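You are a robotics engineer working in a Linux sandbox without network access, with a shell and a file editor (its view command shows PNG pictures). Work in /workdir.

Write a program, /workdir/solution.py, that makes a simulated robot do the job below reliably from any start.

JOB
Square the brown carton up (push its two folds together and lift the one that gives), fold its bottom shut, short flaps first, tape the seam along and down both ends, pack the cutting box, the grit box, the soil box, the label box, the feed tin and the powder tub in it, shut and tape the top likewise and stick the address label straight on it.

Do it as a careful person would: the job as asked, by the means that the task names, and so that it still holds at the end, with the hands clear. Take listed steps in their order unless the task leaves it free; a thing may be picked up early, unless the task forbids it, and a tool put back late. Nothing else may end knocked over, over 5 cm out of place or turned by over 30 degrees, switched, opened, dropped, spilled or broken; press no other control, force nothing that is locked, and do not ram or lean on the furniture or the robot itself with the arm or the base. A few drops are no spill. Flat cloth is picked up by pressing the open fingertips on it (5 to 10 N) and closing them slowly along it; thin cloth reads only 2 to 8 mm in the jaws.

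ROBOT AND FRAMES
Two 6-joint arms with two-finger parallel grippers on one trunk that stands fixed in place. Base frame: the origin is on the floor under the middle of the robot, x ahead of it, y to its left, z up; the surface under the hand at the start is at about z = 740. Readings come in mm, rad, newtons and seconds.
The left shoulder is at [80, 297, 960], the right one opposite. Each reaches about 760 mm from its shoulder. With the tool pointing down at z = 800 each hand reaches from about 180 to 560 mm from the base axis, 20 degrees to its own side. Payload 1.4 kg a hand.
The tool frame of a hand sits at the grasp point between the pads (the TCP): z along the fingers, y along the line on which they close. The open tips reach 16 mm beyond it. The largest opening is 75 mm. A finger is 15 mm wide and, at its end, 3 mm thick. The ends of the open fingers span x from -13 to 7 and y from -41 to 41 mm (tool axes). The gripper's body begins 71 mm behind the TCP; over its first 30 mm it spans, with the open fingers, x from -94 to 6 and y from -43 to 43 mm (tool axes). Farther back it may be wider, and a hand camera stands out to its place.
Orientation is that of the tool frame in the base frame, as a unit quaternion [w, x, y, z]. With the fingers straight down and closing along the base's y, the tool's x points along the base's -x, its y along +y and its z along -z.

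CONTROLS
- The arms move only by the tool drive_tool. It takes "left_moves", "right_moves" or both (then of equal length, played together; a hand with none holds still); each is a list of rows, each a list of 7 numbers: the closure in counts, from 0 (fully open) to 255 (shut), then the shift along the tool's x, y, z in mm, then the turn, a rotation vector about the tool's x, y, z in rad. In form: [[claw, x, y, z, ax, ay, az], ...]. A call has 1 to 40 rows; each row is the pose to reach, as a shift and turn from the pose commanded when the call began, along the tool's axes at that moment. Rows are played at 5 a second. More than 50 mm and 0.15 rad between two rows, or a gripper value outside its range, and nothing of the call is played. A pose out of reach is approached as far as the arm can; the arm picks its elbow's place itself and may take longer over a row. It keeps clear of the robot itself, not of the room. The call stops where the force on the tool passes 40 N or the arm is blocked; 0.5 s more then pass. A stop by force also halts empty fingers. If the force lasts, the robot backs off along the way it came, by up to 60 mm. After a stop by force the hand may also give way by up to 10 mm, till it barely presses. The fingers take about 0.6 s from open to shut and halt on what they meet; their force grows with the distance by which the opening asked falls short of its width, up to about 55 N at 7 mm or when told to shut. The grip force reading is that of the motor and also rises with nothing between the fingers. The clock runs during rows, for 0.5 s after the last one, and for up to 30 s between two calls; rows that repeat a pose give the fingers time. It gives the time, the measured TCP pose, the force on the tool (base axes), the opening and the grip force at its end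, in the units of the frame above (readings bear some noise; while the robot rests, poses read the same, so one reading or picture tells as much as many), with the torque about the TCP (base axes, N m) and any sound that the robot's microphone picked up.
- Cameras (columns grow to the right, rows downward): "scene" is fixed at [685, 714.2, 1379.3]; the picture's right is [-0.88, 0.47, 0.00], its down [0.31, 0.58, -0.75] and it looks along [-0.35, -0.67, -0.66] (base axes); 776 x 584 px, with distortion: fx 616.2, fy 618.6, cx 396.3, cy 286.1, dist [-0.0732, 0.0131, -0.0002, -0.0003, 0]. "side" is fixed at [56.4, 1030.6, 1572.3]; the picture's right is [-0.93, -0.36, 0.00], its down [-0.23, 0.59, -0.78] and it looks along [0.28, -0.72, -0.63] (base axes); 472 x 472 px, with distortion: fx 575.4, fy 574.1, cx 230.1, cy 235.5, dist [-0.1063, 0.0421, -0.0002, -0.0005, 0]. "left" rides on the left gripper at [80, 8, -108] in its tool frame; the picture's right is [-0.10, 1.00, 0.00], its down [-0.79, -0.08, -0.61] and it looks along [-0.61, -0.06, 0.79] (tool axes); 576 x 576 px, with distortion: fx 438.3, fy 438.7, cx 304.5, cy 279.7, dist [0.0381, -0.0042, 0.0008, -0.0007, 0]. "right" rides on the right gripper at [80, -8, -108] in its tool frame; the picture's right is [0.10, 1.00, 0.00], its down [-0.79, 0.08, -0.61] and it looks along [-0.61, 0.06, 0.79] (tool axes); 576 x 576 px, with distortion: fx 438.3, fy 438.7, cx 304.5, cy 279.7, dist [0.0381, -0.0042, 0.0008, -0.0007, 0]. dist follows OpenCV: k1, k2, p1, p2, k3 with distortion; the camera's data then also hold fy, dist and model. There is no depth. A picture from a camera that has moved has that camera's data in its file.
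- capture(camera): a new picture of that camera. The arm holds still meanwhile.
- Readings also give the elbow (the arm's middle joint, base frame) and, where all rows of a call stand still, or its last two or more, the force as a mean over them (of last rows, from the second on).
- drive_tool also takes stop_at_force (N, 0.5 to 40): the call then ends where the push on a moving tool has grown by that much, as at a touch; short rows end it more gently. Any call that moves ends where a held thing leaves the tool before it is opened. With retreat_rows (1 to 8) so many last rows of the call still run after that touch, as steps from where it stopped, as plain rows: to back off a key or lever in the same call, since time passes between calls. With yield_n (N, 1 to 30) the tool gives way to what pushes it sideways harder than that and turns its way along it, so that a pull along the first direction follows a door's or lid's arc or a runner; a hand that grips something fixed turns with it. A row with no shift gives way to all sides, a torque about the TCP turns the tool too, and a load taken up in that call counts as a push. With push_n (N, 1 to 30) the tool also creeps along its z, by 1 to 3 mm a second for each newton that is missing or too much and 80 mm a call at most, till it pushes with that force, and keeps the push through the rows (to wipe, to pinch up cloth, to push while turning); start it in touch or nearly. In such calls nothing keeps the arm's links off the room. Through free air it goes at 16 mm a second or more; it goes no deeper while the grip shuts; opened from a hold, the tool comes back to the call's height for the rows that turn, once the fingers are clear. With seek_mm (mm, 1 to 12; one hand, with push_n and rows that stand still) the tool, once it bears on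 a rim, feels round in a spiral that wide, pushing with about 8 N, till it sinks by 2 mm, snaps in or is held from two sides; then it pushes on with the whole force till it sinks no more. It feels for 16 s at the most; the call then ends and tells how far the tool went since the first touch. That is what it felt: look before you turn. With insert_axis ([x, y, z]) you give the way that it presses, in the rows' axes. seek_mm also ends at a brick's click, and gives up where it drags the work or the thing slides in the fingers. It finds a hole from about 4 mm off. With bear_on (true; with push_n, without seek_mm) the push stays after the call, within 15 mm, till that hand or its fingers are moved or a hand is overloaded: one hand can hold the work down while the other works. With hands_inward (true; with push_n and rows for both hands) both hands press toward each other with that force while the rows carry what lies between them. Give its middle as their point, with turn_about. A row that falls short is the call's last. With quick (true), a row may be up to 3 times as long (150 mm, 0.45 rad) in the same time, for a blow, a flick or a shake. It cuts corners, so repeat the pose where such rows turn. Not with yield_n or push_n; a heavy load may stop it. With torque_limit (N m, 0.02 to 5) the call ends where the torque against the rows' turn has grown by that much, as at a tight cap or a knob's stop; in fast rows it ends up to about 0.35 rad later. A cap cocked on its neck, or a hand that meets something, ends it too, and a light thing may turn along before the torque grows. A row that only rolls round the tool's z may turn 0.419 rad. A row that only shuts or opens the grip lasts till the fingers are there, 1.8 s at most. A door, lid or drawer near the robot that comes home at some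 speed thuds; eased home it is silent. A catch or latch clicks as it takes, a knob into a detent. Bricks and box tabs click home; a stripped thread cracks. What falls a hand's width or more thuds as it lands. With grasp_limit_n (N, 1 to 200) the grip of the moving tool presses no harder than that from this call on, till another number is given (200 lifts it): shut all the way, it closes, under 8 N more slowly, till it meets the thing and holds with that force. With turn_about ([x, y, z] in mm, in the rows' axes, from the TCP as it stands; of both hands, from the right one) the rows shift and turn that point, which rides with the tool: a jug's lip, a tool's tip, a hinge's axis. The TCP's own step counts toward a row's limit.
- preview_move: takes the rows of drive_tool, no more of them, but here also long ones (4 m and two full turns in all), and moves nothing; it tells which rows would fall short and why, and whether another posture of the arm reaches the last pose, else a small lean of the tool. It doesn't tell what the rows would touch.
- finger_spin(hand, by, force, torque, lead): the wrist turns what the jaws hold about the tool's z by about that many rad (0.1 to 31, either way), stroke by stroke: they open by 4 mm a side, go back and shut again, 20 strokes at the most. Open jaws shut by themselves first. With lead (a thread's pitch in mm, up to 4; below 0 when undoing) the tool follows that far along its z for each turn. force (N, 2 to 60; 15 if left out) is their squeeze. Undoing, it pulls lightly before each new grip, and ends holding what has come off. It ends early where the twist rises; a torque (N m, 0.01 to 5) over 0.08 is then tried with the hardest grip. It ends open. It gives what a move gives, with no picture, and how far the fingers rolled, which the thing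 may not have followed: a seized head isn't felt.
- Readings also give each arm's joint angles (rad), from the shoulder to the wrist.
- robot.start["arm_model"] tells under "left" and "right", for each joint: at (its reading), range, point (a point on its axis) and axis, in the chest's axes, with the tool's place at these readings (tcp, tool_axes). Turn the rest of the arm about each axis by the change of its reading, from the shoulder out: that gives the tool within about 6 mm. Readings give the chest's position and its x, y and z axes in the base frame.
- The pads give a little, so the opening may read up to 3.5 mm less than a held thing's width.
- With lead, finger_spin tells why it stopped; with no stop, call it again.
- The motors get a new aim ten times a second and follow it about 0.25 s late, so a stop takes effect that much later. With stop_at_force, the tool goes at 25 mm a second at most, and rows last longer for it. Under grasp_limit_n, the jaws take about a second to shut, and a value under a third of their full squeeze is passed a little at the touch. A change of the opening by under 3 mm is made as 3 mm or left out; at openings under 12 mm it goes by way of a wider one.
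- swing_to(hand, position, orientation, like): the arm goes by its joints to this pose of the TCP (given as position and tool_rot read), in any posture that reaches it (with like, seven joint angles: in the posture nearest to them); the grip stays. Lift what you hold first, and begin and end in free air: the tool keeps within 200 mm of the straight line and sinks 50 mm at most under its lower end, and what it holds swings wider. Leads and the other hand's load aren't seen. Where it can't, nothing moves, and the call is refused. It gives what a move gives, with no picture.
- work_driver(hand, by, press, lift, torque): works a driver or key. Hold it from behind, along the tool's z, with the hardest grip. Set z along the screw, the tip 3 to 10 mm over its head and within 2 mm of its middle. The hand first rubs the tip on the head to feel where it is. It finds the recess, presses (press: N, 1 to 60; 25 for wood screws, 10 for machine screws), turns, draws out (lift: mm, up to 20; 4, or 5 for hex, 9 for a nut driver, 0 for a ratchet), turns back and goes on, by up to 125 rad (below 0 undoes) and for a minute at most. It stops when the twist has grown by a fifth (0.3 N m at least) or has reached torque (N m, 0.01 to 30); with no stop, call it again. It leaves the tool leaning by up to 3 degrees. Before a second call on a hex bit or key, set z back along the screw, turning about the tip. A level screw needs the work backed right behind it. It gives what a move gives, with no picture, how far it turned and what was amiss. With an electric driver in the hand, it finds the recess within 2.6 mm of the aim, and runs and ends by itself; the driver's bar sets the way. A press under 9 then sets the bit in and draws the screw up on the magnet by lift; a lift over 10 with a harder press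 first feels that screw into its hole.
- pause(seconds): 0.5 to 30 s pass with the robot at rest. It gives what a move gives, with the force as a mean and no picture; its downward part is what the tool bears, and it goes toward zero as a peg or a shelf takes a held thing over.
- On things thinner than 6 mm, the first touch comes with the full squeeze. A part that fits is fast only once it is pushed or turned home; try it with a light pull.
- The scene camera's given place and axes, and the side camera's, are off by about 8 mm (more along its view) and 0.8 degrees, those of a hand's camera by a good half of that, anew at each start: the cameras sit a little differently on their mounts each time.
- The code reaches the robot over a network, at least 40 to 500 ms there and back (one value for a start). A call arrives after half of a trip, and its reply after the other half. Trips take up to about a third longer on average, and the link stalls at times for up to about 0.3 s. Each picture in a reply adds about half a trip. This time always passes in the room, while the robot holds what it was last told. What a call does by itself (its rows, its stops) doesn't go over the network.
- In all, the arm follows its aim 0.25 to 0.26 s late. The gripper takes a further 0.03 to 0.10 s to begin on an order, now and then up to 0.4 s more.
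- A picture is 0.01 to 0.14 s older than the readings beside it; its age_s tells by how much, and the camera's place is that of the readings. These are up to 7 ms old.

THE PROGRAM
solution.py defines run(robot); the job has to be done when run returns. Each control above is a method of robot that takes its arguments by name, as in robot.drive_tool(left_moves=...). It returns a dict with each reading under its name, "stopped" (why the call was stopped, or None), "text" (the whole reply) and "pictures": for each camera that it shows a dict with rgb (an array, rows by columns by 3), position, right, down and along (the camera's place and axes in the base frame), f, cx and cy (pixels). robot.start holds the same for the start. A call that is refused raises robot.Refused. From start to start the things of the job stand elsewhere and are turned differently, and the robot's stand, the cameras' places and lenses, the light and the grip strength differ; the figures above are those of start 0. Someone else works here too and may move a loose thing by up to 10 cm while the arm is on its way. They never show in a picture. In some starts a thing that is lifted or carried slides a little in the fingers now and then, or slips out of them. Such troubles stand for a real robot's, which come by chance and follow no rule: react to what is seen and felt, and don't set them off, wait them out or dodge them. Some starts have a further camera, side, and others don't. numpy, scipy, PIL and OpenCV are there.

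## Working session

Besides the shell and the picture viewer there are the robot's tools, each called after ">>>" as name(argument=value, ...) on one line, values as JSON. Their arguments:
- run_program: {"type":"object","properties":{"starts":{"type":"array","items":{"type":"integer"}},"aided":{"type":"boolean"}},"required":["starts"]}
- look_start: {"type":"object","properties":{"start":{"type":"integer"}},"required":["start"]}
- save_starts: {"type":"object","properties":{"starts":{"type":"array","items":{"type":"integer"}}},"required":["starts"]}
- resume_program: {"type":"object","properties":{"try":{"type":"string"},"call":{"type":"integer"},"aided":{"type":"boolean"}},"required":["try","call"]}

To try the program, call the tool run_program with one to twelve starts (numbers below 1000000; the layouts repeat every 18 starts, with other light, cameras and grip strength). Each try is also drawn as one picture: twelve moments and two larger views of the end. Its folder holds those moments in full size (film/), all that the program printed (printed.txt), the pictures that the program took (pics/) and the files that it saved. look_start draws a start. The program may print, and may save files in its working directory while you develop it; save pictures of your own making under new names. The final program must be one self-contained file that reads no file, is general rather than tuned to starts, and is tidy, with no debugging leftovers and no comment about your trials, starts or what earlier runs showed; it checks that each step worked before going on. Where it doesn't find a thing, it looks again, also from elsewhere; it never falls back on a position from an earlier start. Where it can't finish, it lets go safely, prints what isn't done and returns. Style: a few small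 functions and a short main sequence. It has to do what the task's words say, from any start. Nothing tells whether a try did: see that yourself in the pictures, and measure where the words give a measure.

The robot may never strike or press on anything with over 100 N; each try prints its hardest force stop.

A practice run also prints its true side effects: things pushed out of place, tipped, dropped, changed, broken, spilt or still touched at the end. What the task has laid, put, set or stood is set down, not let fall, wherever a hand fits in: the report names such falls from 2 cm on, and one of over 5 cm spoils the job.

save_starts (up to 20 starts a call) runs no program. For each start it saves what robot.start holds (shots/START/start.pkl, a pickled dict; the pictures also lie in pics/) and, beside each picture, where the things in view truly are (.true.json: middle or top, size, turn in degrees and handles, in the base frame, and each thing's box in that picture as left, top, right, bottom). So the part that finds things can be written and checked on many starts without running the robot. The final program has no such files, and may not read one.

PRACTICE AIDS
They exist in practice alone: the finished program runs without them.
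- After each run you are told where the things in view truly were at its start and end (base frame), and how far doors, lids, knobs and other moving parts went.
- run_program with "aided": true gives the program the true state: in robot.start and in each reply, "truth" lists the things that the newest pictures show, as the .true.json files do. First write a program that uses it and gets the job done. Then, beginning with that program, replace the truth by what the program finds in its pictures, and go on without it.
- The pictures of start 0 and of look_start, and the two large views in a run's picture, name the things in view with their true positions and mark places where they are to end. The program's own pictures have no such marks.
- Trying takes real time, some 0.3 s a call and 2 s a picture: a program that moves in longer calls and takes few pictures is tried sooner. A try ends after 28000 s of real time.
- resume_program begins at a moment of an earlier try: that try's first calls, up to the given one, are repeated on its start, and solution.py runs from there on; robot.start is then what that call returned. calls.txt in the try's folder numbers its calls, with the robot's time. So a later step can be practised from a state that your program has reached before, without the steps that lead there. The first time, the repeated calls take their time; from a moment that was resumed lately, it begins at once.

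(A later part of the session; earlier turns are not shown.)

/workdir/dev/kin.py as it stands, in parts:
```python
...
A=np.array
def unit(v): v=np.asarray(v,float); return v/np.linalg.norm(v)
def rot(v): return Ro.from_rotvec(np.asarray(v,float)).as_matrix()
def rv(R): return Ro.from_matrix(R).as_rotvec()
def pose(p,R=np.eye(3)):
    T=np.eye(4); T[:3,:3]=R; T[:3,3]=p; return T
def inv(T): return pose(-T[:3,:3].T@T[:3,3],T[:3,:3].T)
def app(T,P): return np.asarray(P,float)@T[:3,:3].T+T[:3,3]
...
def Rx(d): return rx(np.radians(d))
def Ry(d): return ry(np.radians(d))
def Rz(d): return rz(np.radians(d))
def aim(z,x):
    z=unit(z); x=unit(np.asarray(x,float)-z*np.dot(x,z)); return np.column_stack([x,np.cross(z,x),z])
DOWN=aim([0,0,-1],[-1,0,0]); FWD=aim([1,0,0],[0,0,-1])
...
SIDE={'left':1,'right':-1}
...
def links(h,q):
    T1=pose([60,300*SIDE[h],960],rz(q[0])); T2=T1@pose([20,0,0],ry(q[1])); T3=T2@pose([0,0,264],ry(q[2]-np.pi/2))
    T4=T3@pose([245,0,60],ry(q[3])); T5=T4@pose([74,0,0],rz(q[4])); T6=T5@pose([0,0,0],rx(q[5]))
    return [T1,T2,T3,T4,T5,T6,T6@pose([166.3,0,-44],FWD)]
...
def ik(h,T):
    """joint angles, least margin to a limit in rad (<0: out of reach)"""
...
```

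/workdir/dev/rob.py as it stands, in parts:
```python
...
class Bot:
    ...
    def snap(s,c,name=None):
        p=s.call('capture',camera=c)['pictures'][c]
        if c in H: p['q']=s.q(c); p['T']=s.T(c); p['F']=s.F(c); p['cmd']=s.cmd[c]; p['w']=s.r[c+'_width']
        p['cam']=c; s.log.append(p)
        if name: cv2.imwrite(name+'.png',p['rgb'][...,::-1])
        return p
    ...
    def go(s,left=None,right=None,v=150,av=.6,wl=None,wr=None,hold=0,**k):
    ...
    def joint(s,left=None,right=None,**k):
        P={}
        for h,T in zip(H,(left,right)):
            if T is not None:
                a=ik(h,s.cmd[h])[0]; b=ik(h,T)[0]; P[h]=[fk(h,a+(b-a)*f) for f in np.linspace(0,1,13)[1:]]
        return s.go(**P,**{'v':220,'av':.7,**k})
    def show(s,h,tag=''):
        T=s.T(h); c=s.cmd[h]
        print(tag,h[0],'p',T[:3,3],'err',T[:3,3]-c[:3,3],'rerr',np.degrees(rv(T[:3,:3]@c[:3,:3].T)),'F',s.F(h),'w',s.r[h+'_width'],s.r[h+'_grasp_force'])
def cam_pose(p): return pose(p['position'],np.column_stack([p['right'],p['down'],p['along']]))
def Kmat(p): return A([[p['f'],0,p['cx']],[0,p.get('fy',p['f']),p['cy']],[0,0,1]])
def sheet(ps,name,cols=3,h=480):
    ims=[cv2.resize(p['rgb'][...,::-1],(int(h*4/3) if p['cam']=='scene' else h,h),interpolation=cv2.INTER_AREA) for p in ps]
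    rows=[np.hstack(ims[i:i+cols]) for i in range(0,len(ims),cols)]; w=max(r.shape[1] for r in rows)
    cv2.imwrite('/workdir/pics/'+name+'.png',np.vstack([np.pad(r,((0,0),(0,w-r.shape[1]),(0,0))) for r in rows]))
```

View /workdir/pics/a.png

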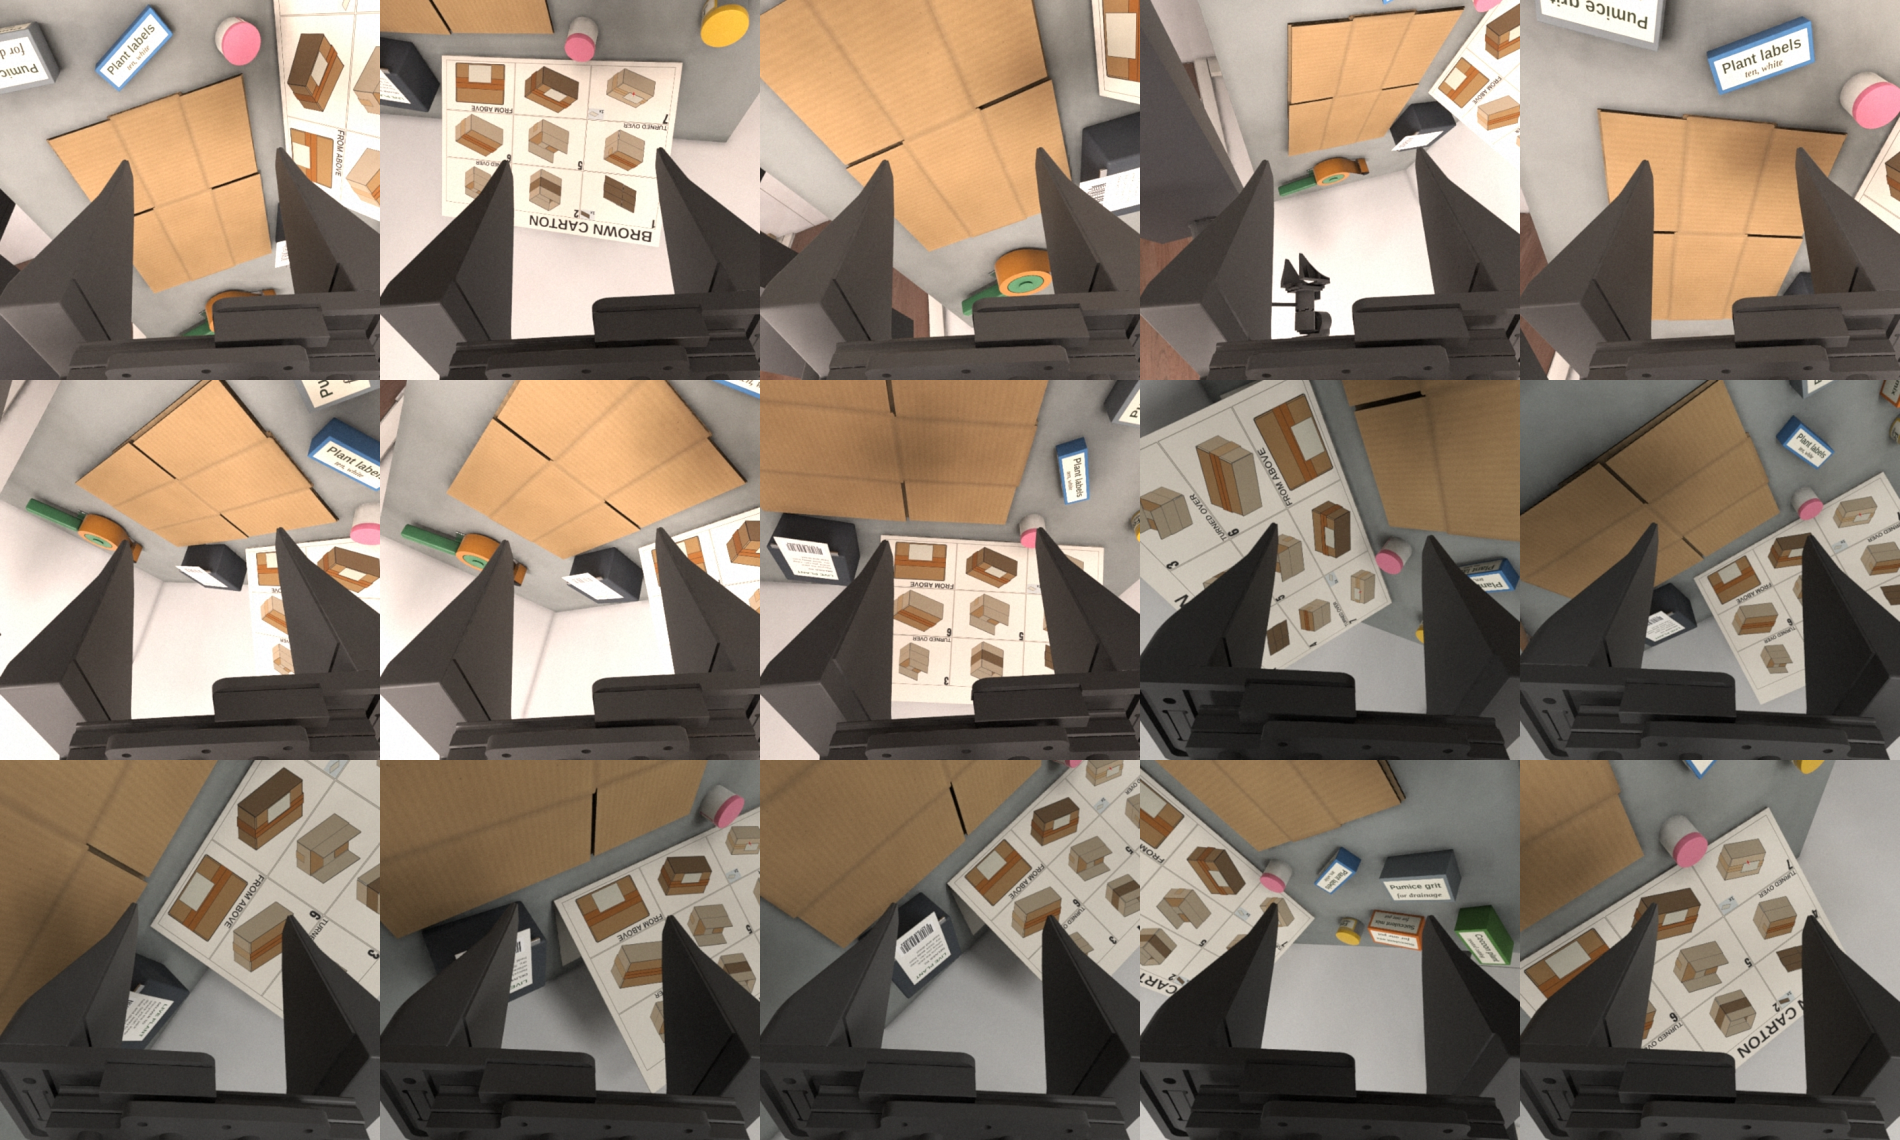

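```bash
cd /workdir/dev; cat > ba.py <<'E'
from rob import *
import scipy.sparse as sp, itertools, time
def rays(p,uv):
    return cv2.undistortPoints(np.asarray(uv,float).reshape(-1,1,2),Kmat(p),A(p['dist'],float)).reshape(-1,2)
def proj(p,C,P):
    Q=app(inv(C),P); return cv2.projectPoints(Q.reshape(-1,1,3),np.zeros(3),np.zeros(3),Kmat(p),A(p['dist'],float))[0].reshape(-1,2)
def feats(L):
    sift=cv2.SIFT_create(1500,contrastThreshold=.02); M={}
    for h in H:
        ims=[p['rgb'].mean(2) for p in L if p['cam']==h]
        if ims:
            m=(np.percentile(ims,85,axis=0)<100); m[:200]=0; m[480:]=1
            M[h]=(1-cv2.dilate(m.astype(np.uint8),np.ones((15,15))))*255
    for p in L:
        g=cv2.cvtColor(p['rgb'],cv2.COLOR_RGB2GRAY); k,d=sift.detectAndCompute(g,M.get(p['cam']))
        p['uv']=A([x.pt for x in k])-.25; p['n']=rays(p,p['uv']); p['d']=np.sqrt(d/d.sum(1,keepdims=True))
def tri(C1,n1,C2,n2):
    a=np.c_[n1,np.ones(len(n1))]@C1[:3,:3].T; b=np.c_[n2,np.ones(len(n2))]@C2[:3,:3].T
    a/=np.linalg.norm(a,axis=1)[:,None]; b/=np.linalg.norm(b,axis=1)[:,None]; t=C2[:3,3]-C1[:3,3]
    c=(a*b).sum(1); s=(a@t-c*(b@t))/(1-c*c+1e-9); u=(c*(a@t)-b@t)/(1-c*c+1e-9)
    P=C1[:3,3]+a*s[:,None]; Q=C2[:3,3]+b*u[:,None]
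    return (P+Q)/2,np.where((s>60)&(u>60),np.linalg.norm(P-Q,axis=1)/np.sqrt(s*s+u*u),9)
def tracks(L,C,tol,ransac):
    par={}
    def find(x):
        while par.setdefault(x,x)!=x: x=par[x]
        return x
    for i,j in itertools.combinations(range(len(L)),2):
        S=L[i]['d']@L[j]['d'].T; D=np.sqrt(np.maximum(2-2*S,0)); b=D.argmin(1); a=np.arange(len(b)); d2=np.partition(D,1,axis=1)
        ok=(D.argmin(0)[b]==a)&(d2[:,0]<.8*d2[:,1])&(d2[:,0]<.5); a,b=a[ok],b[ok]
        if len(a)<8: continue
        P,e=tri(C[i],L[i]['n'][a],C[j],L[j]['n'][b]); ok=(e<tol)&(P[:,2]>600)&(P[:,0]>150)&(np.abs(P).max(1)<1300); a,b=a[ok],b[ok]
        if ransac:
            if len(a)<15: continue
            E,m=cv2.findEssentialMat(L[i]['n'][a],L[j]['n'][b],np.eye(3),cv2.RANSAC,.999,.002); m=m.ravel()>0; a,b=a[m],b[m]
            if len(a)<15: continue
        for x,y in zip(a,b): par[find((i,x))]=find((j,y))
    G={}
    for x in list(par): G.setdefault(find(x),[]).append(x)
    G=[g for g in G.values() if len(g)>=3 and len({i for i,_ in g})==len(g)]
    return A([i for g in G for i,_ in g]),A([k for k,g in enumerate(G) for _ in g]),A([L[i]['n'][x] for g in G for i,x in g])
def skew(v): return np.cross(np.eye(3),np.asarray(v)[...,None,:])
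def points(C,ci,pi,n):
    C=A(C); d=np.einsum('nij,nj->ni',C[ci,:3,:3],np.c_[n,np.ones(len(n))]); d/=np.linalg.norm(d,axis=1)[:,None]
    M=np.eye(3)-d[:,:,None]*d[:,None]; S=np.zeros((pi.max()+1,3,3)); r=np.zeros((pi.max()+1,3))
    np.add.at(S,pi,M); np.add.at(r,pi,np.einsum('nij,nj->ni',M,C[ci,:3,3])); return np.linalg.solve(S+1e-6*np.eye(3),r[...,None])[...,0]
def bundle(C0,C,ci,pi,n,fixed={},sig=(15,.08),scales=(20,10,5,5,3,2,2,1,1,1,.7,.7,.7,.7)):
    C=A(C); P=points(C,ci,pi,n); N=len(C); K=len(P)
    for k,x in fixed.items(): P[k]=x
    for sc in scales:
        R=C[ci,:3,:3]; D=P[pi]-C[ci,:3,3]; Q=np.einsum('nji,nj->ni',R,D); z=np.maximum(Q[:,2:],20); e=(n-Q[:,:2]/z)*440
        Jq=np.zeros((len(n),2,3)); Jq[:,0,0]=Jq[:,1,1]=1; Jq[:,:,2]=-Q[:,:2]/z; Jp=(Jq*440/z[:,:,None])@R.transpose(0,2,1)
        Jc=np.concatenate([-Jp,Jp@skew(D)],2); w=1/(1+(e*e).sum(1)/sc**2)/.5**2
        U=np.zeros((N,6,6)); V=np.zeros((K,3,3)); gc=np.zeros((N,6)); gp=np.zeros((K,3)); W=np.zeros((N,K,6,3))
        wc=Jc.transpose(0,2,1)*w[:,None,None]; wp=Jp.transpose(0,2,1)*w[:,None,None]
        np.add.at(U,ci,wc@Jc); np.add.at(V,pi,wp@Jp); np.add.at(gc,ci,(wc@e[...,None])[...,0]); np.add.at(gp,pi,(wp@e[...,None])[...,0]); W[ci,pi]=wc@Jp
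        V+=1e-4*np.eye(3)
        for k,x in fixed.items(): V[k]+=np.eye(3)*2; gp[k]+=2*(x-P[k])
        pr=1/np.repeat(sig,3)**2
        for i in range(N): U[i]+=np.diag(pr); gc[i]+=pr*np.r_[C0[i][:3,3]-C[i,:3,3],rv(C0[i][:3,:3]@C[i,:3,:3].T)]
        Vi=np.linalg.inv(V); Y=(W@Vi).transpose(0,2,1,3).reshape(6*N,3*K); Wm=W.transpose(0,2,1,3).reshape(6*N,3*K)
        S=sp.block_diag(U).toarray()-Y@Wm.T; dc=np.linalg.solve(S,gc.ravel()-Y@gp.ravel())
        P+=(Vi@(gp-(Wm.T@dc).reshape(K,3))[...,None])[...,0]
        for i,d in enumerate(dc.reshape(N,6)): C[i]=pose(C[i,:3,3]+d[:3],rot(d[3:])@C[i,:3,:3])
    return C,P,np.linalg.norm(e,axis=1)
if __name__=='__main__':
    import sys
    L,T=pickle.load(open(sys.argv[1],'rb')); t=time.time(); feats(L); C0=[cam_pose(p) for p in L]
    ci,pi,n=tracks(L,C0,.12,True); C,P,e=bundle(C0,C0,ci,pi,n); print(len(P),np.median(e),time.time()-t)
    ci,pi,n=tracks(L,C,.004,False); C,P,e=bundle(C0,C,ci,pi,n,scales=(3,2,1,1,.7,.7,.7,.7)); print(len(P),np.median(e),(e<1).mean())
    cnt=np.bincount(ci[e<1],minlength=len(L))
    for p,c,c0,k in list(zip(L,C,C0,cnt))[::2]: print(p['cam'],k,c[:3,3]-c0[:3,3],np.degrees(rv(c[:3,:3]@c0[:3,:3].T)))
    pickle.dump((C,P,ci,pi,n,e),open(sys.argv[1]+'.ba','wb'))
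E
python3 ba.py cal0.pkl
```

```text
1724 0.343622259893974 25.37650442123413
1845 0.33946551903191824 0.7972439290815898
scene 79 [ 3.8 18.4 -7.2] [-0.8  1.1  0.6]
left 111 [ 3.9  3.8 -5.5] [-1.3  1.3  0.7]
left 178 [ 6.5 -5.1 -0.4] [0.7 1.7 0.5]
left 119 [ 4.7 -4.3  2.6] [-0.1  1.7  0.8]
left 19 [ 6.8  4.5 -5. ] [-0.8  1.4  0.9]
left 39 [ 4.1 -0.6  0.1] [-0.2  1.2  0.9]
left 110 [ 4.  -4.7 -0. ] [-0.2  2.1  0.5]
left 69 [ 2.2  1.4 -2.8] [-1.1  1.1  0.7]
left 60 [ 4.8 -1.1 -0.9] [-0.3  1.1  0.5]
left 110 [ 4.6 -7.1  2.5] [0.3 1.4 0.6]
left 50 [ 1.2 -2.8 -1.8] [-0.7  0.7  0.7]
left 63 [ 2.9 -1.1 -1.4] [-0.1  1.1  0.5]
left 96 [ 3.3 -7.7  0.8] [1.  1.2 0.4]
left 148 [ 2.  -1.9 -1.4] [-0.4  1.3  0.6]
left 243 [-0.  -7.7  1.8] [-0.3  1.2  0.7]
left 77 [ 4.3 -1.6 -1.8] [0.  0.9 0.3]
scene 82 [ 3.8 18.5 -7.3] [-0.8  1.1  0.6]
right 257 [ 1.7 -0.8  6.4] [ 3.2 -1.3 -1.4]
right 267 [-0.8  3.9  2.1] [ 2.4 -1.4 -2.1]
right 163 [-8.   4.4 -0.1] [ 3.2 -1.8 -2.1]
right 193 [ 1.3  4.9 -0.7] [ 1.5 -2.5 -2. ]
right 178 [-3.3  3.8 -5. ] [ 1.8 -2.  -2.4]
right 128 [ 3.5 -0.5  1.5] [ 0.  -1.7 -1.9]
right 239 [-5.5  0.9 -0.2] [ 3.1 -1.  -1.5]
right 198 [-4.3 -1.6  0.3] [ 1.3 -0.9 -1.6]
right 174 [-8.8  3.2 -4. ] [ 3.8 -1.  -1.8]
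right 144 [-5.2  2.6  3.3] [ 4.2 -2.4 -1.2]
right 175 [-1.5  2.3  2.2] [ 2.9 -1.7 -2.1]
right 273 [ 2.9 -1.5  6.4] [ 2.4 -1.5 -1.4]
right 206 [-4.9  5.3  0.7] [ 3.  -2.3 -1.6]
right 206 [-0.   2.5 12.1] [ 1.5 -1.2 -1.6]
right 251 [1.3 1.1 2.5] [ 1.9 -1.1 -1.5]/workdir/dev/ba.py:22: RuntimeWarning: invalid value encountered in divide
  return (P+Q)/2,np.where((s>60)&(u>60),np.linalg.norm(P-Q,axis=1)/np.sqrt(s*s+u*u),9)
```

```bash
cd /workdir/dev; cat > fit1.py <<'E'
from ba import *
from scipy.optimize import least_squares
import sys
np.set_printoptions(precision=2)
L,T=pickle.load(open(sys.argv[1],'rb')); C,P,ci,pi,n,e=pickle.load(open(sys.argv[1]+'.ba','rb'))
cnt=np.bincount(ci[e<1],minlength=len(L)); I=[i for i,p in enumerate(L) if p['cam'] in H and cnt[i]>55]
def grav(h,q):
    Ls=links(h,q); ms=[(1,[0,0,132],1.4),(2,[122,0,55],1.0),(3,[40,0,20],.45),(4,[0,0,0],.4),(5,[70,0,0],.7)]
    ax=[Ls[0][:3,2],Ls[1][:3,1],Ls[2][:3,1],Ls[3][:3,1],Ls[4][:3,2],Ls[5][:3,0]]
    return A([sum(ax[j]@np.cross(app(Ls[k],c)-Ls[j][:3,3],[0,0,-9.81e-3*m]) for k,c,m in ms if k>=j) for j in range(6)])
for i in I:
    p=L[i]; h=p['cam']; p['qq']=ik(h,p['T'])[0]; p['M']=inv(p['T'])@cam_pose(p); p['g']=grav(h,p['qq']); p['lag']=ik(h,p['cmd'])[0]-p['qq']
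print('mount sd',[np.std([L[i]['M'][:3,3] for i in I if L[i]['cam']==h],0) for h in H])
def res(x,use,raw=False):
    out=[]
    for i in I:
        p=L[i]; k=H.index(p['cam']); y=x[7+40*k:47+40*k]
        q=p['qq']+np.radians(y[:6]+use[0]*y[12:18]*p['g']+use[1]*y[18:24]*np.tanh(p['lag']/.003)+use[2]*y[24:30]*(p['qq']-[0,.3,1.5,.8,0,0])+use[3]*y[30:36]*np.tanh(p['g']/.05))
        Cm=fk(p['cam'],q)@pose(y[6:9],rot(np.radians(y[9:12])))@p['M']
        Cg=pose(x[:3],rot(np.radians(x[3:6])))@pose((C[i][:3,3]-[400,0,800])*(1+x[6]/100),C[i][:3,:3]); Cg[:3,3]+=[400,0,800]
        out.append(np.r_[Cg[:3,3]-Cm[:3,3],np.degrees(rv(Cg[:3,:3]@Cm[:3,:3].T))])
    out=A(out)
    if raw: return out
    return np.r_[(out*[1,1,1,5,5,5]).ravel(),x[7:]*.1]
for use in ((0,0,0,0),(1,0,0,0),(1,1,0,0),(1,0,1,0),(1,1,1,1)):
    s=least_squares(res,np.zeros(87),args=(use,),loss='soft_l1'); r=res(s.x,use,True); print(use,'rms',np.sqrt((r**2).mean(0)),'gauge',s.x[:7])
    for k in range(2):
        y=s.x[7+40*k:47+40*k]; print('  off',y[:6],'mount',y[6:12],*[y[12+6*j:18+6*j] for j in range(4) if use[j]])
E
python3 fit1.py cal0.pkl
```

```text
mount sd [array([0.3 , 0.41, 0.25]), array([0.31, 0.23, 0.17])]
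(0, 0, 0, 0) rms [0.8  0.93 0.87 0.21 0.11 0.14] gauge [ 0.17 17.99 -4.74  0.8   0.22  0.76  0.57]
  off [ 2.37  1.01 -0.24  0.99 -0.92  0.45] mount [ 2.85 -0.06 -3.2  -0.47 -0.24  0.5 ]
  off [ 2.15  0.91 -0.07 -4.03 -0.67  0.36] mount [-0.49 -3.66 -3.25 -0.07 -0.02  3.15]
(1, 0, 0, 0) rms [0.86 0.76 0.57 0.11 0.09 0.15] gauge [-2.16 16.98 -6.59  0.79  0.48  0.65  0.56]
  off [ 2.17  0.58 -0.19  0.8  -0.94  0.38] mount [ 2.76 -0.05 -2.09 -0.43 -0.27  0.42] [ 0.    0.06  0.01  0.59  1.98 -0.  ]
  off [ 2.15  0.3   1.73 -4.49 -0.61  0.46] mount [-0.41 -3.64 -3.45 -0.06 -0.02  3.25] [-0.    0.06 -0.22  0.42  0.84  0.  ]
(1, 1, 0, 0) rms [0.77 0.64 0.54 0.09 0.09 0.11] gauge [-2.41 16.81 -6.24  0.75  0.55  0.66  0.41]
  off [ 2.18  0.62 -0.22  0.88 -0.98  0.34] mount [ 2.74 -0.12 -1.96 -0.43 -0.28  0.43] [-0.    0.06  0.01  0.54  1.89  0.  ] [-0.15 -0.03 -0.02 -0.03 -0.07 -0.03]
  off [ 2.15  0.39  1.33 -4.27 -0.6   0.47] mount [-0.55 -3.61 -3.44 -0.07 -0.02  3.23] [-0.    0.05 -0.17  0.29  0.96 -0.  ] [-0.12 -0.03 -0.07 -0.09 -0.03 -0.07]
(1, 0, 1, 0) rms [0.8  0.74 0.52 0.1  0.09 0.13] gauge [-2.75 16.78 -5.5   0.73  0.55  0.67  0.15]
  off [ 2.01  0.4  -0.03  1.16 -0.99  0.3 ] mount [ 2.19 -0.14 -1.51 -0.42 -0.29  0.4 ] [-0.    0.07 -0.01  0.27  2.94 -0.  ] [-0.21 -0.26 -0.24 -0.43  0.33 -0.03]
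  off [ 2.34  0.22  0.78 -4.1  -0.63  0.48] mount [-0.85 -3.62 -3.45 -0.06 -0.02  3.26] [-0.    0.07 -0.05  0.02  2.21  0.  ] [-0.22 -0.48 -0.49 -0.47  0.41 -0.05]
(1, 1, 1, 1) rms [0.68 0.64 0.51 0.08 0.09 0.1 ] gauge [-2.8  16.75 -5.36  0.72  0.56  0.67  0.09]
  off [ 2.08  0.19 -0.01  0.67 -0.98  0.28] mount [ 2.27 -0.2  -1.48 -0.42 -0.29  0.43] [ 0.    0.07 -0.01  0.27  2.43  0.  ] [-0.15 -0.03 -0.01 -0.   -0.08 -0.04] [-0.08 -0.28 -0.23 -0.43  0.37 -0.01] [ 0.    0.19 -0.01  0.49  0.07 -0.  ]
  off [ 2.26  0.05  0.34 -2.02 -0.62  0.5 ] mount [-0.9  -3.56 -3.34 -0.07 -0.01  3.23] [-0.    0.08 -0.04 -0.02  0.43  0.  ] [-0.12 -0.02 -0.03 -0.04 -0.02 -0.05] [-0.1  -0.59 -0.45 -0.42 -0.01 -0.03] [-0.    0.05  0.34 -2.02  0.12  0.  ]
```

```bash
cd /workdir/dev; cat > truecam.py <<'E'
from ba import *
from scipy.optimize import least_squares
import json
def truecam(i,c):
    d=pickle.load(open(f'/workdir/shots/{i}/start.pkl','rb')); p=d['pictures'][c]; C0=cam_pose(p); h,w=p['rgb'].shape[:2]
    T=[t for t in json.load(open(f'/workdir/shots/{i}/pics/000_{c}.true.json'))['things'] if 'box' in t and 'size' in t and (t['name'].endswith('box') or t['name'] in('brown carton',))]
    def res(x):
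        C=pose(C0[:3,3]+x[:3],rot(np.radians(x[3:]))@C0[:3,:3]); o=[]
        for t in T:
            P=A(list(itertools.product((-.5,.5),repeat=3)))*t['size']@Rz(t['yaw']).T+t['centre']; u=proj(p,C,P); b=A(t['box'])
            if b[0]>3 and b[1]>3 and b[2]<w-3 and b[3]<h-3: o+=list(np.r_[u.min(0),u.max(0)]-b)
        return np.r_[o,x[:3]/40,x[3:]/10]
    s=least_squares(res,np.zeros(6),loss='soft_l1'); return s.x,s.fun[:-6]
for c in ('scene','side','left'):
    x,f=truecam(0,c); print(c,x,f)
E
python3 truecam.py; python3 - <<'E'
import sys; sys.path.insert(0,'/workdir/dev')
from ba import *
L,T=pickle.load(open('cal0.pkl','rb')); C,P,ci,pi,n,e=pickle.load(open('cal0.pkl.ba','rb'))
xs,ys=np.meshgrid(np.arange(250,620,.8),np.arange(-300,180,.8),indexing='ij'); G=np.c_[xs.ravel(),ys.ravel(),np.full(xs.size,752.)]
o=[]
for i in (0,11,14):
    u=proj(L[i],C[i],G).astype(np.float32).reshape(*xs.shape,2); im=cv2.remap(L[i]['rgb'],u,None,cv2.INTER_LINEAR)[...,::-1].copy()
    Q=np.array([[-135.5,-290],[135.5,-290],[135.5,120],[-135.5,120]])@Rz(-.4)[:2,:2].T+[429,21]
    cv2.polylines(im,[((Q-[250,-300])/.8)[:,::-1].round().astype(np.int32)],True,(0,0,255)); o.append(im)
cv2.imwrite('/workdir/pics/a.png',np.hstack(o))
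E
```

```text
scene [ 1.2 39.2 -4.5 -2.1  0.2  0.2] [ -8.9 -31.4   0.5   1.9  -0.5  -0.3   0.2   0.1   0.4   0.6   1.    2.   -0.5  -1.4  -1.3  -1.2   0.1   0.9   1.8  -0.1]
side [11.3 21.4 -7.4 -1.2  0.2 -1.1] [ -0.  -52.8  29.6   1.6   0.1  -1.    1.   -1.3  -0.5   0.4  -1.1   0.8   0.4  -0.4   0.2   0.5  -0.5   0.1  -1.1   0.5]
left [136.9 183.1   3.3 -29.5  22.3  -8.6] [-92.9  -0.4  33.9   0.7   0.4   0.3  -0.1 -16.9  -8.2  -3.7  -1.9  23.6  17.2  -0.5  13.5   6.8]
```

View /workdir/pics/a.png

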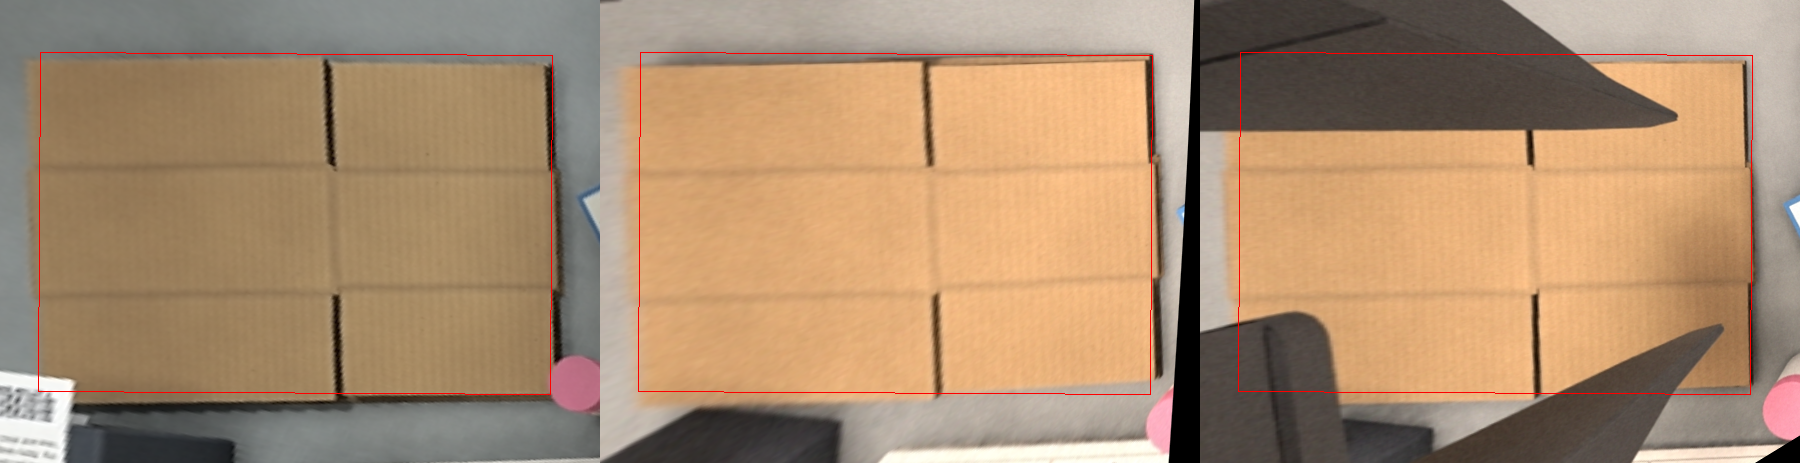

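```bash
cd /workdir/dev; cat > ../solution.py <<'E'
import sys; sys.path.insert(0,'/workdir/dev')
def run(robot):
    import contextlib, traceback
    with open('/workdir/dev/log.txt','a',buffering=1) as f, contextlib.redirect_stdout(f):
        try:
            import exp; exp.run(robot)
        except Exception: traceback.print_exc(file=f)
E
cat >> rob.py <<'E'
MOUNT={h:pose([80,8*SIDE[h],-107.5],aim([-.609,-.06*SIDE[h],.791],[-.098*SIDE[h],.995,0])) for h in H}
def look_from(h,eye,target,up=None):
    """tool pose that puts the camera at eye with target in the upper middle of the picture"""
    best=None
    for a in range(0,360,10):
        d=unit(A(target,float)-eye); R=aim(d,[0.01,.02,1])@Rz(a)@Rx(-10); T=pose(eye,R)@inv(MOUNT[h]); q,m=ik(h,T)
        low=min(app(T,P)[2] for P in ([0,40,16],[0,-40,16],[-94,0,-71],[-44,0,-200]))
        sc=min(m,.3)-.05*abs(q[5])-max(0,830-low)/100
        if best is None or sc>best[0]: best=(sc,T,m)
    return best[1]
E
cat > exp.py <<'E'
from rob import *
def run(robot):
    b=Bot(robot)
    b.joint(left=look_from('left',A([330.,260,1010]),[330,-100,1010])); 
    Tr=pose([330,-130,900],DOWN); b.joint(right=Tr); p=b.snap('left'); p['other']=b.T('right')
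    b.go(wr=0,hold=4); p=b.snap('left'); p['other']=b.T('right')
    b.joint(right=pose([330,-130,900],Rz(-60)@DOWN)); p=b.snap('left'); p['other']=b.T('right')
    b.joint(right=pose([330,-130,900],Rz(90)@DOWN)); p=b.snap('left'); p['other']=b.T('right')
    b.go(wr=75,hold=4); p=b.snap('left'); p['other']=b.T('right')
    b.joint(left=pose([250,400,1000],Ry(-20)@DOWN))
    for eye,t in (([400,-446,1000],[400,-446,760]),([380,-330,930],[490,-440,770]),([500,-420,940],[510,-420,770]),([440,-540,930],[510,-420,770]),([380,-200,930],[580,-190,815]),([480,80,1010],[650,80,830])):
        b.joint(right=look_from('right',A(eye,float),t)); b.show('right'); b.snap('right')
    pickle.dump(b.log,open('/workdir/dev/shape.pkl','wb'))
    sheet(b.log[:5],'a',3,576); sheet(b.log[5:],'b',3,576)
E
rm -f log.txt
```

```text
(no output)
```

>>> run_program(starts=[0])

```text
start 0: the program ran to its end; ended at 39 s after 24 calls; force stops 0; side effects: none; picture: runs/004_start0/film.png
truly, at the start (base frame, mm): brown carton middle [429.0, 21.0, 742.0], turned -90.0 degrees; cutting box middle [272.0, 385.0, 760.0], turned 95.0 degrees; brown carton inside top [384.0, 21.0, 828.0], turned -90.0 degrees; grit box middle [316.0, 240.0, 759.0], turned 174.0 degrees; soil box middle [412.0, 363.0, 760.0], turned -18.0 degrees; label box middle [443.0, 209.0, 752.0], turned 26.0 degrees; feed tin middle [526.0, 367.0, 759.0], turned 14.0 degrees; powder tub middle [561.0, 184.0, 760.0], turned 93.0 degrees; address label middle [611.0, -191.0, 815.0], turned -98.0 degrees; brown carton front bottom flap middle [335.0, 22.0, 742.0], turned to 0.0 degrees (shut 90.0, open 0.0); brown carton left bottom flap middle [339.0, 57.0, 749.0], turned to 0.0 degrees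 (shut 90.0, open 0.0); brown carton back bottom flap middle [334.0, -148.0, 752.0], turned to 0.0 degrees (shut 90.0, open 0.0); brown carton left wall middle [429.0, 56.0, 749.0], turned to 2.0 degrees (shut 90.0, open 0.0); brown carton back wall middle [428.0, -149.0, 752.0], turned to 178.0 degrees (shut 90.0, open 0.0); brown carton left top flap middle [519.0, 56.0, 749.0], turned to 0.0 degrees (shut 90.0, open 0.0); brown carton front top flap middle [523.0, 21.0, 742.0], turned to 0.0 degrees (shut 90.0, open 0.0)
truly, at the end (base frame, mm): brown carton middle [429.0, 21.0, 742.0], turned -90.0 degrees; cutting box middle [272.0, 385.0, 760.0], turned 95.0 degrees; brown carton inside top [384.0, 21.0, 828.0], turned -90.0 degrees; grit box middle [316.0, 240.0, 759.0], turned 174.0 degrees; soil box middle [412.0, 363.0, 760.0], turned -18.0 degrees; label box middle [443.0, 209.0, 752.0], turned 26.0 degrees; feed tin middle [526.0, 367.0, 759.0], turned 14.0 degrees; powder tub middle [561.0, 184.0, 760.0], turned 93.0 degrees; address label middle [611.0, -191.0, 815.0], turned -98.0 degrees; leaflet middle [712.0, 126.0, 873.0], turned -89.0 degrees; brown carton left top flap middle [519.0, 56.0, 749.0], turned to 0.0 degrees (shut 90.0, open 0.0); brown carton front top flap middle [523.0, 21.0, 742.0], turned to 0.0 degrees (shut 90.0, open 0.0); brown carton left wall middle [429.0, 56.0, 749.0], turned to 2.0 degrees (shut 90.0, open 0.0); brown carton back top flap middle [522.0, -149.0, 752.0], turned to 0.0 degrees (shut 90.0, open 0.0); brown carton left bottom flap middle [339.0, 57.0, 749.0], turned to 0.0 degrees (shut 90.0, open 0.0); brown carton front bottom flap middle [335.0, 22.0, 742.0], turned to 0.0 degrees (shut 90.0, open 0.0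)
truly, parts that move: brown carton front bottom flap turns from 90 (shut) to 0 (open) degrees: 0 at the start, 0 to 0 on the way, 0 at the end; brown carton left bottom flap turns from 90 (shut) to 0 (open) degrees: 0 at the start, 0 to 0 on the way, 0 at the end; brown carton back bottom flap turns from 90 (shut) to 0 (open) degrees: 0 at the start, 0 to 0 on the way, 0 at the end; brown carton left wall turns from 90 (shut) to 0 (open) degrees: 2 at the start, 2 to 2 on the way, 2 at the end; brown carton back wall turns from 90 (shut) to 0 (open) degrees: 178 at the start, 178 to 178 on the way, 178 at the end; brown carton left top flap turns from 90 (shut) to 0 (open) degrees: 0 at the start, 0 to 0 on the way, 0 at the end; brown carton front top flap turns from 90 (shut) to 0 (open) degrees: 0 at the start, 0 to 0 on the way, 0 at the end; brown carton back top flap turns from 90 (shut) to 0 (open) degrees: 0 at the start, 0 to 0 on the way, 0 at the end
```

```bash
cd /workdir/dev; cat log.txt; rm log.txt
```

```text
 r p [ 411.1 -421.6  868.3] err [1.7 5.4 0.9] rerr [ 0.3 -0.6 -0.1] F [-0.5  0.9 -0.1] w 74.7 0.0
 r p [ 456.7 -402.5  843.7] err [-2.3  0.2 -5.7] rerr [-0.1  1.6  0.8] F [ 4.8 -0.4 -0.6] w 74.7 0.1
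 r p [ 498.7 -436.8  813.9] err [-4.2  3.8  6.5] rerr [0.3 0.7 0.6] F [-1.9  0.8  0.8] w 74.7 0.3
 r p [ 490.3 -451.4  836.8] err [-1.4 -0.3 -7. ] rerr [ 0.8  1.  -0.6] F [ 5.9 -2.4 -0.4] w 74.7 0.0
 r p [ 502.6 -184.3  875.6] err [-1.6  1.7 -5.4] rerr [0.2 1.3 0.7] F [5.1 1.8 0.3] w 74.7 0.1
 r p [574.2  56.2 922.5] err [-2.6 -4.2  3.4] rerr [-0.4 -0.3 -0.2] F [-8.  -3.4 -0.1] w 74.7 0.1
```

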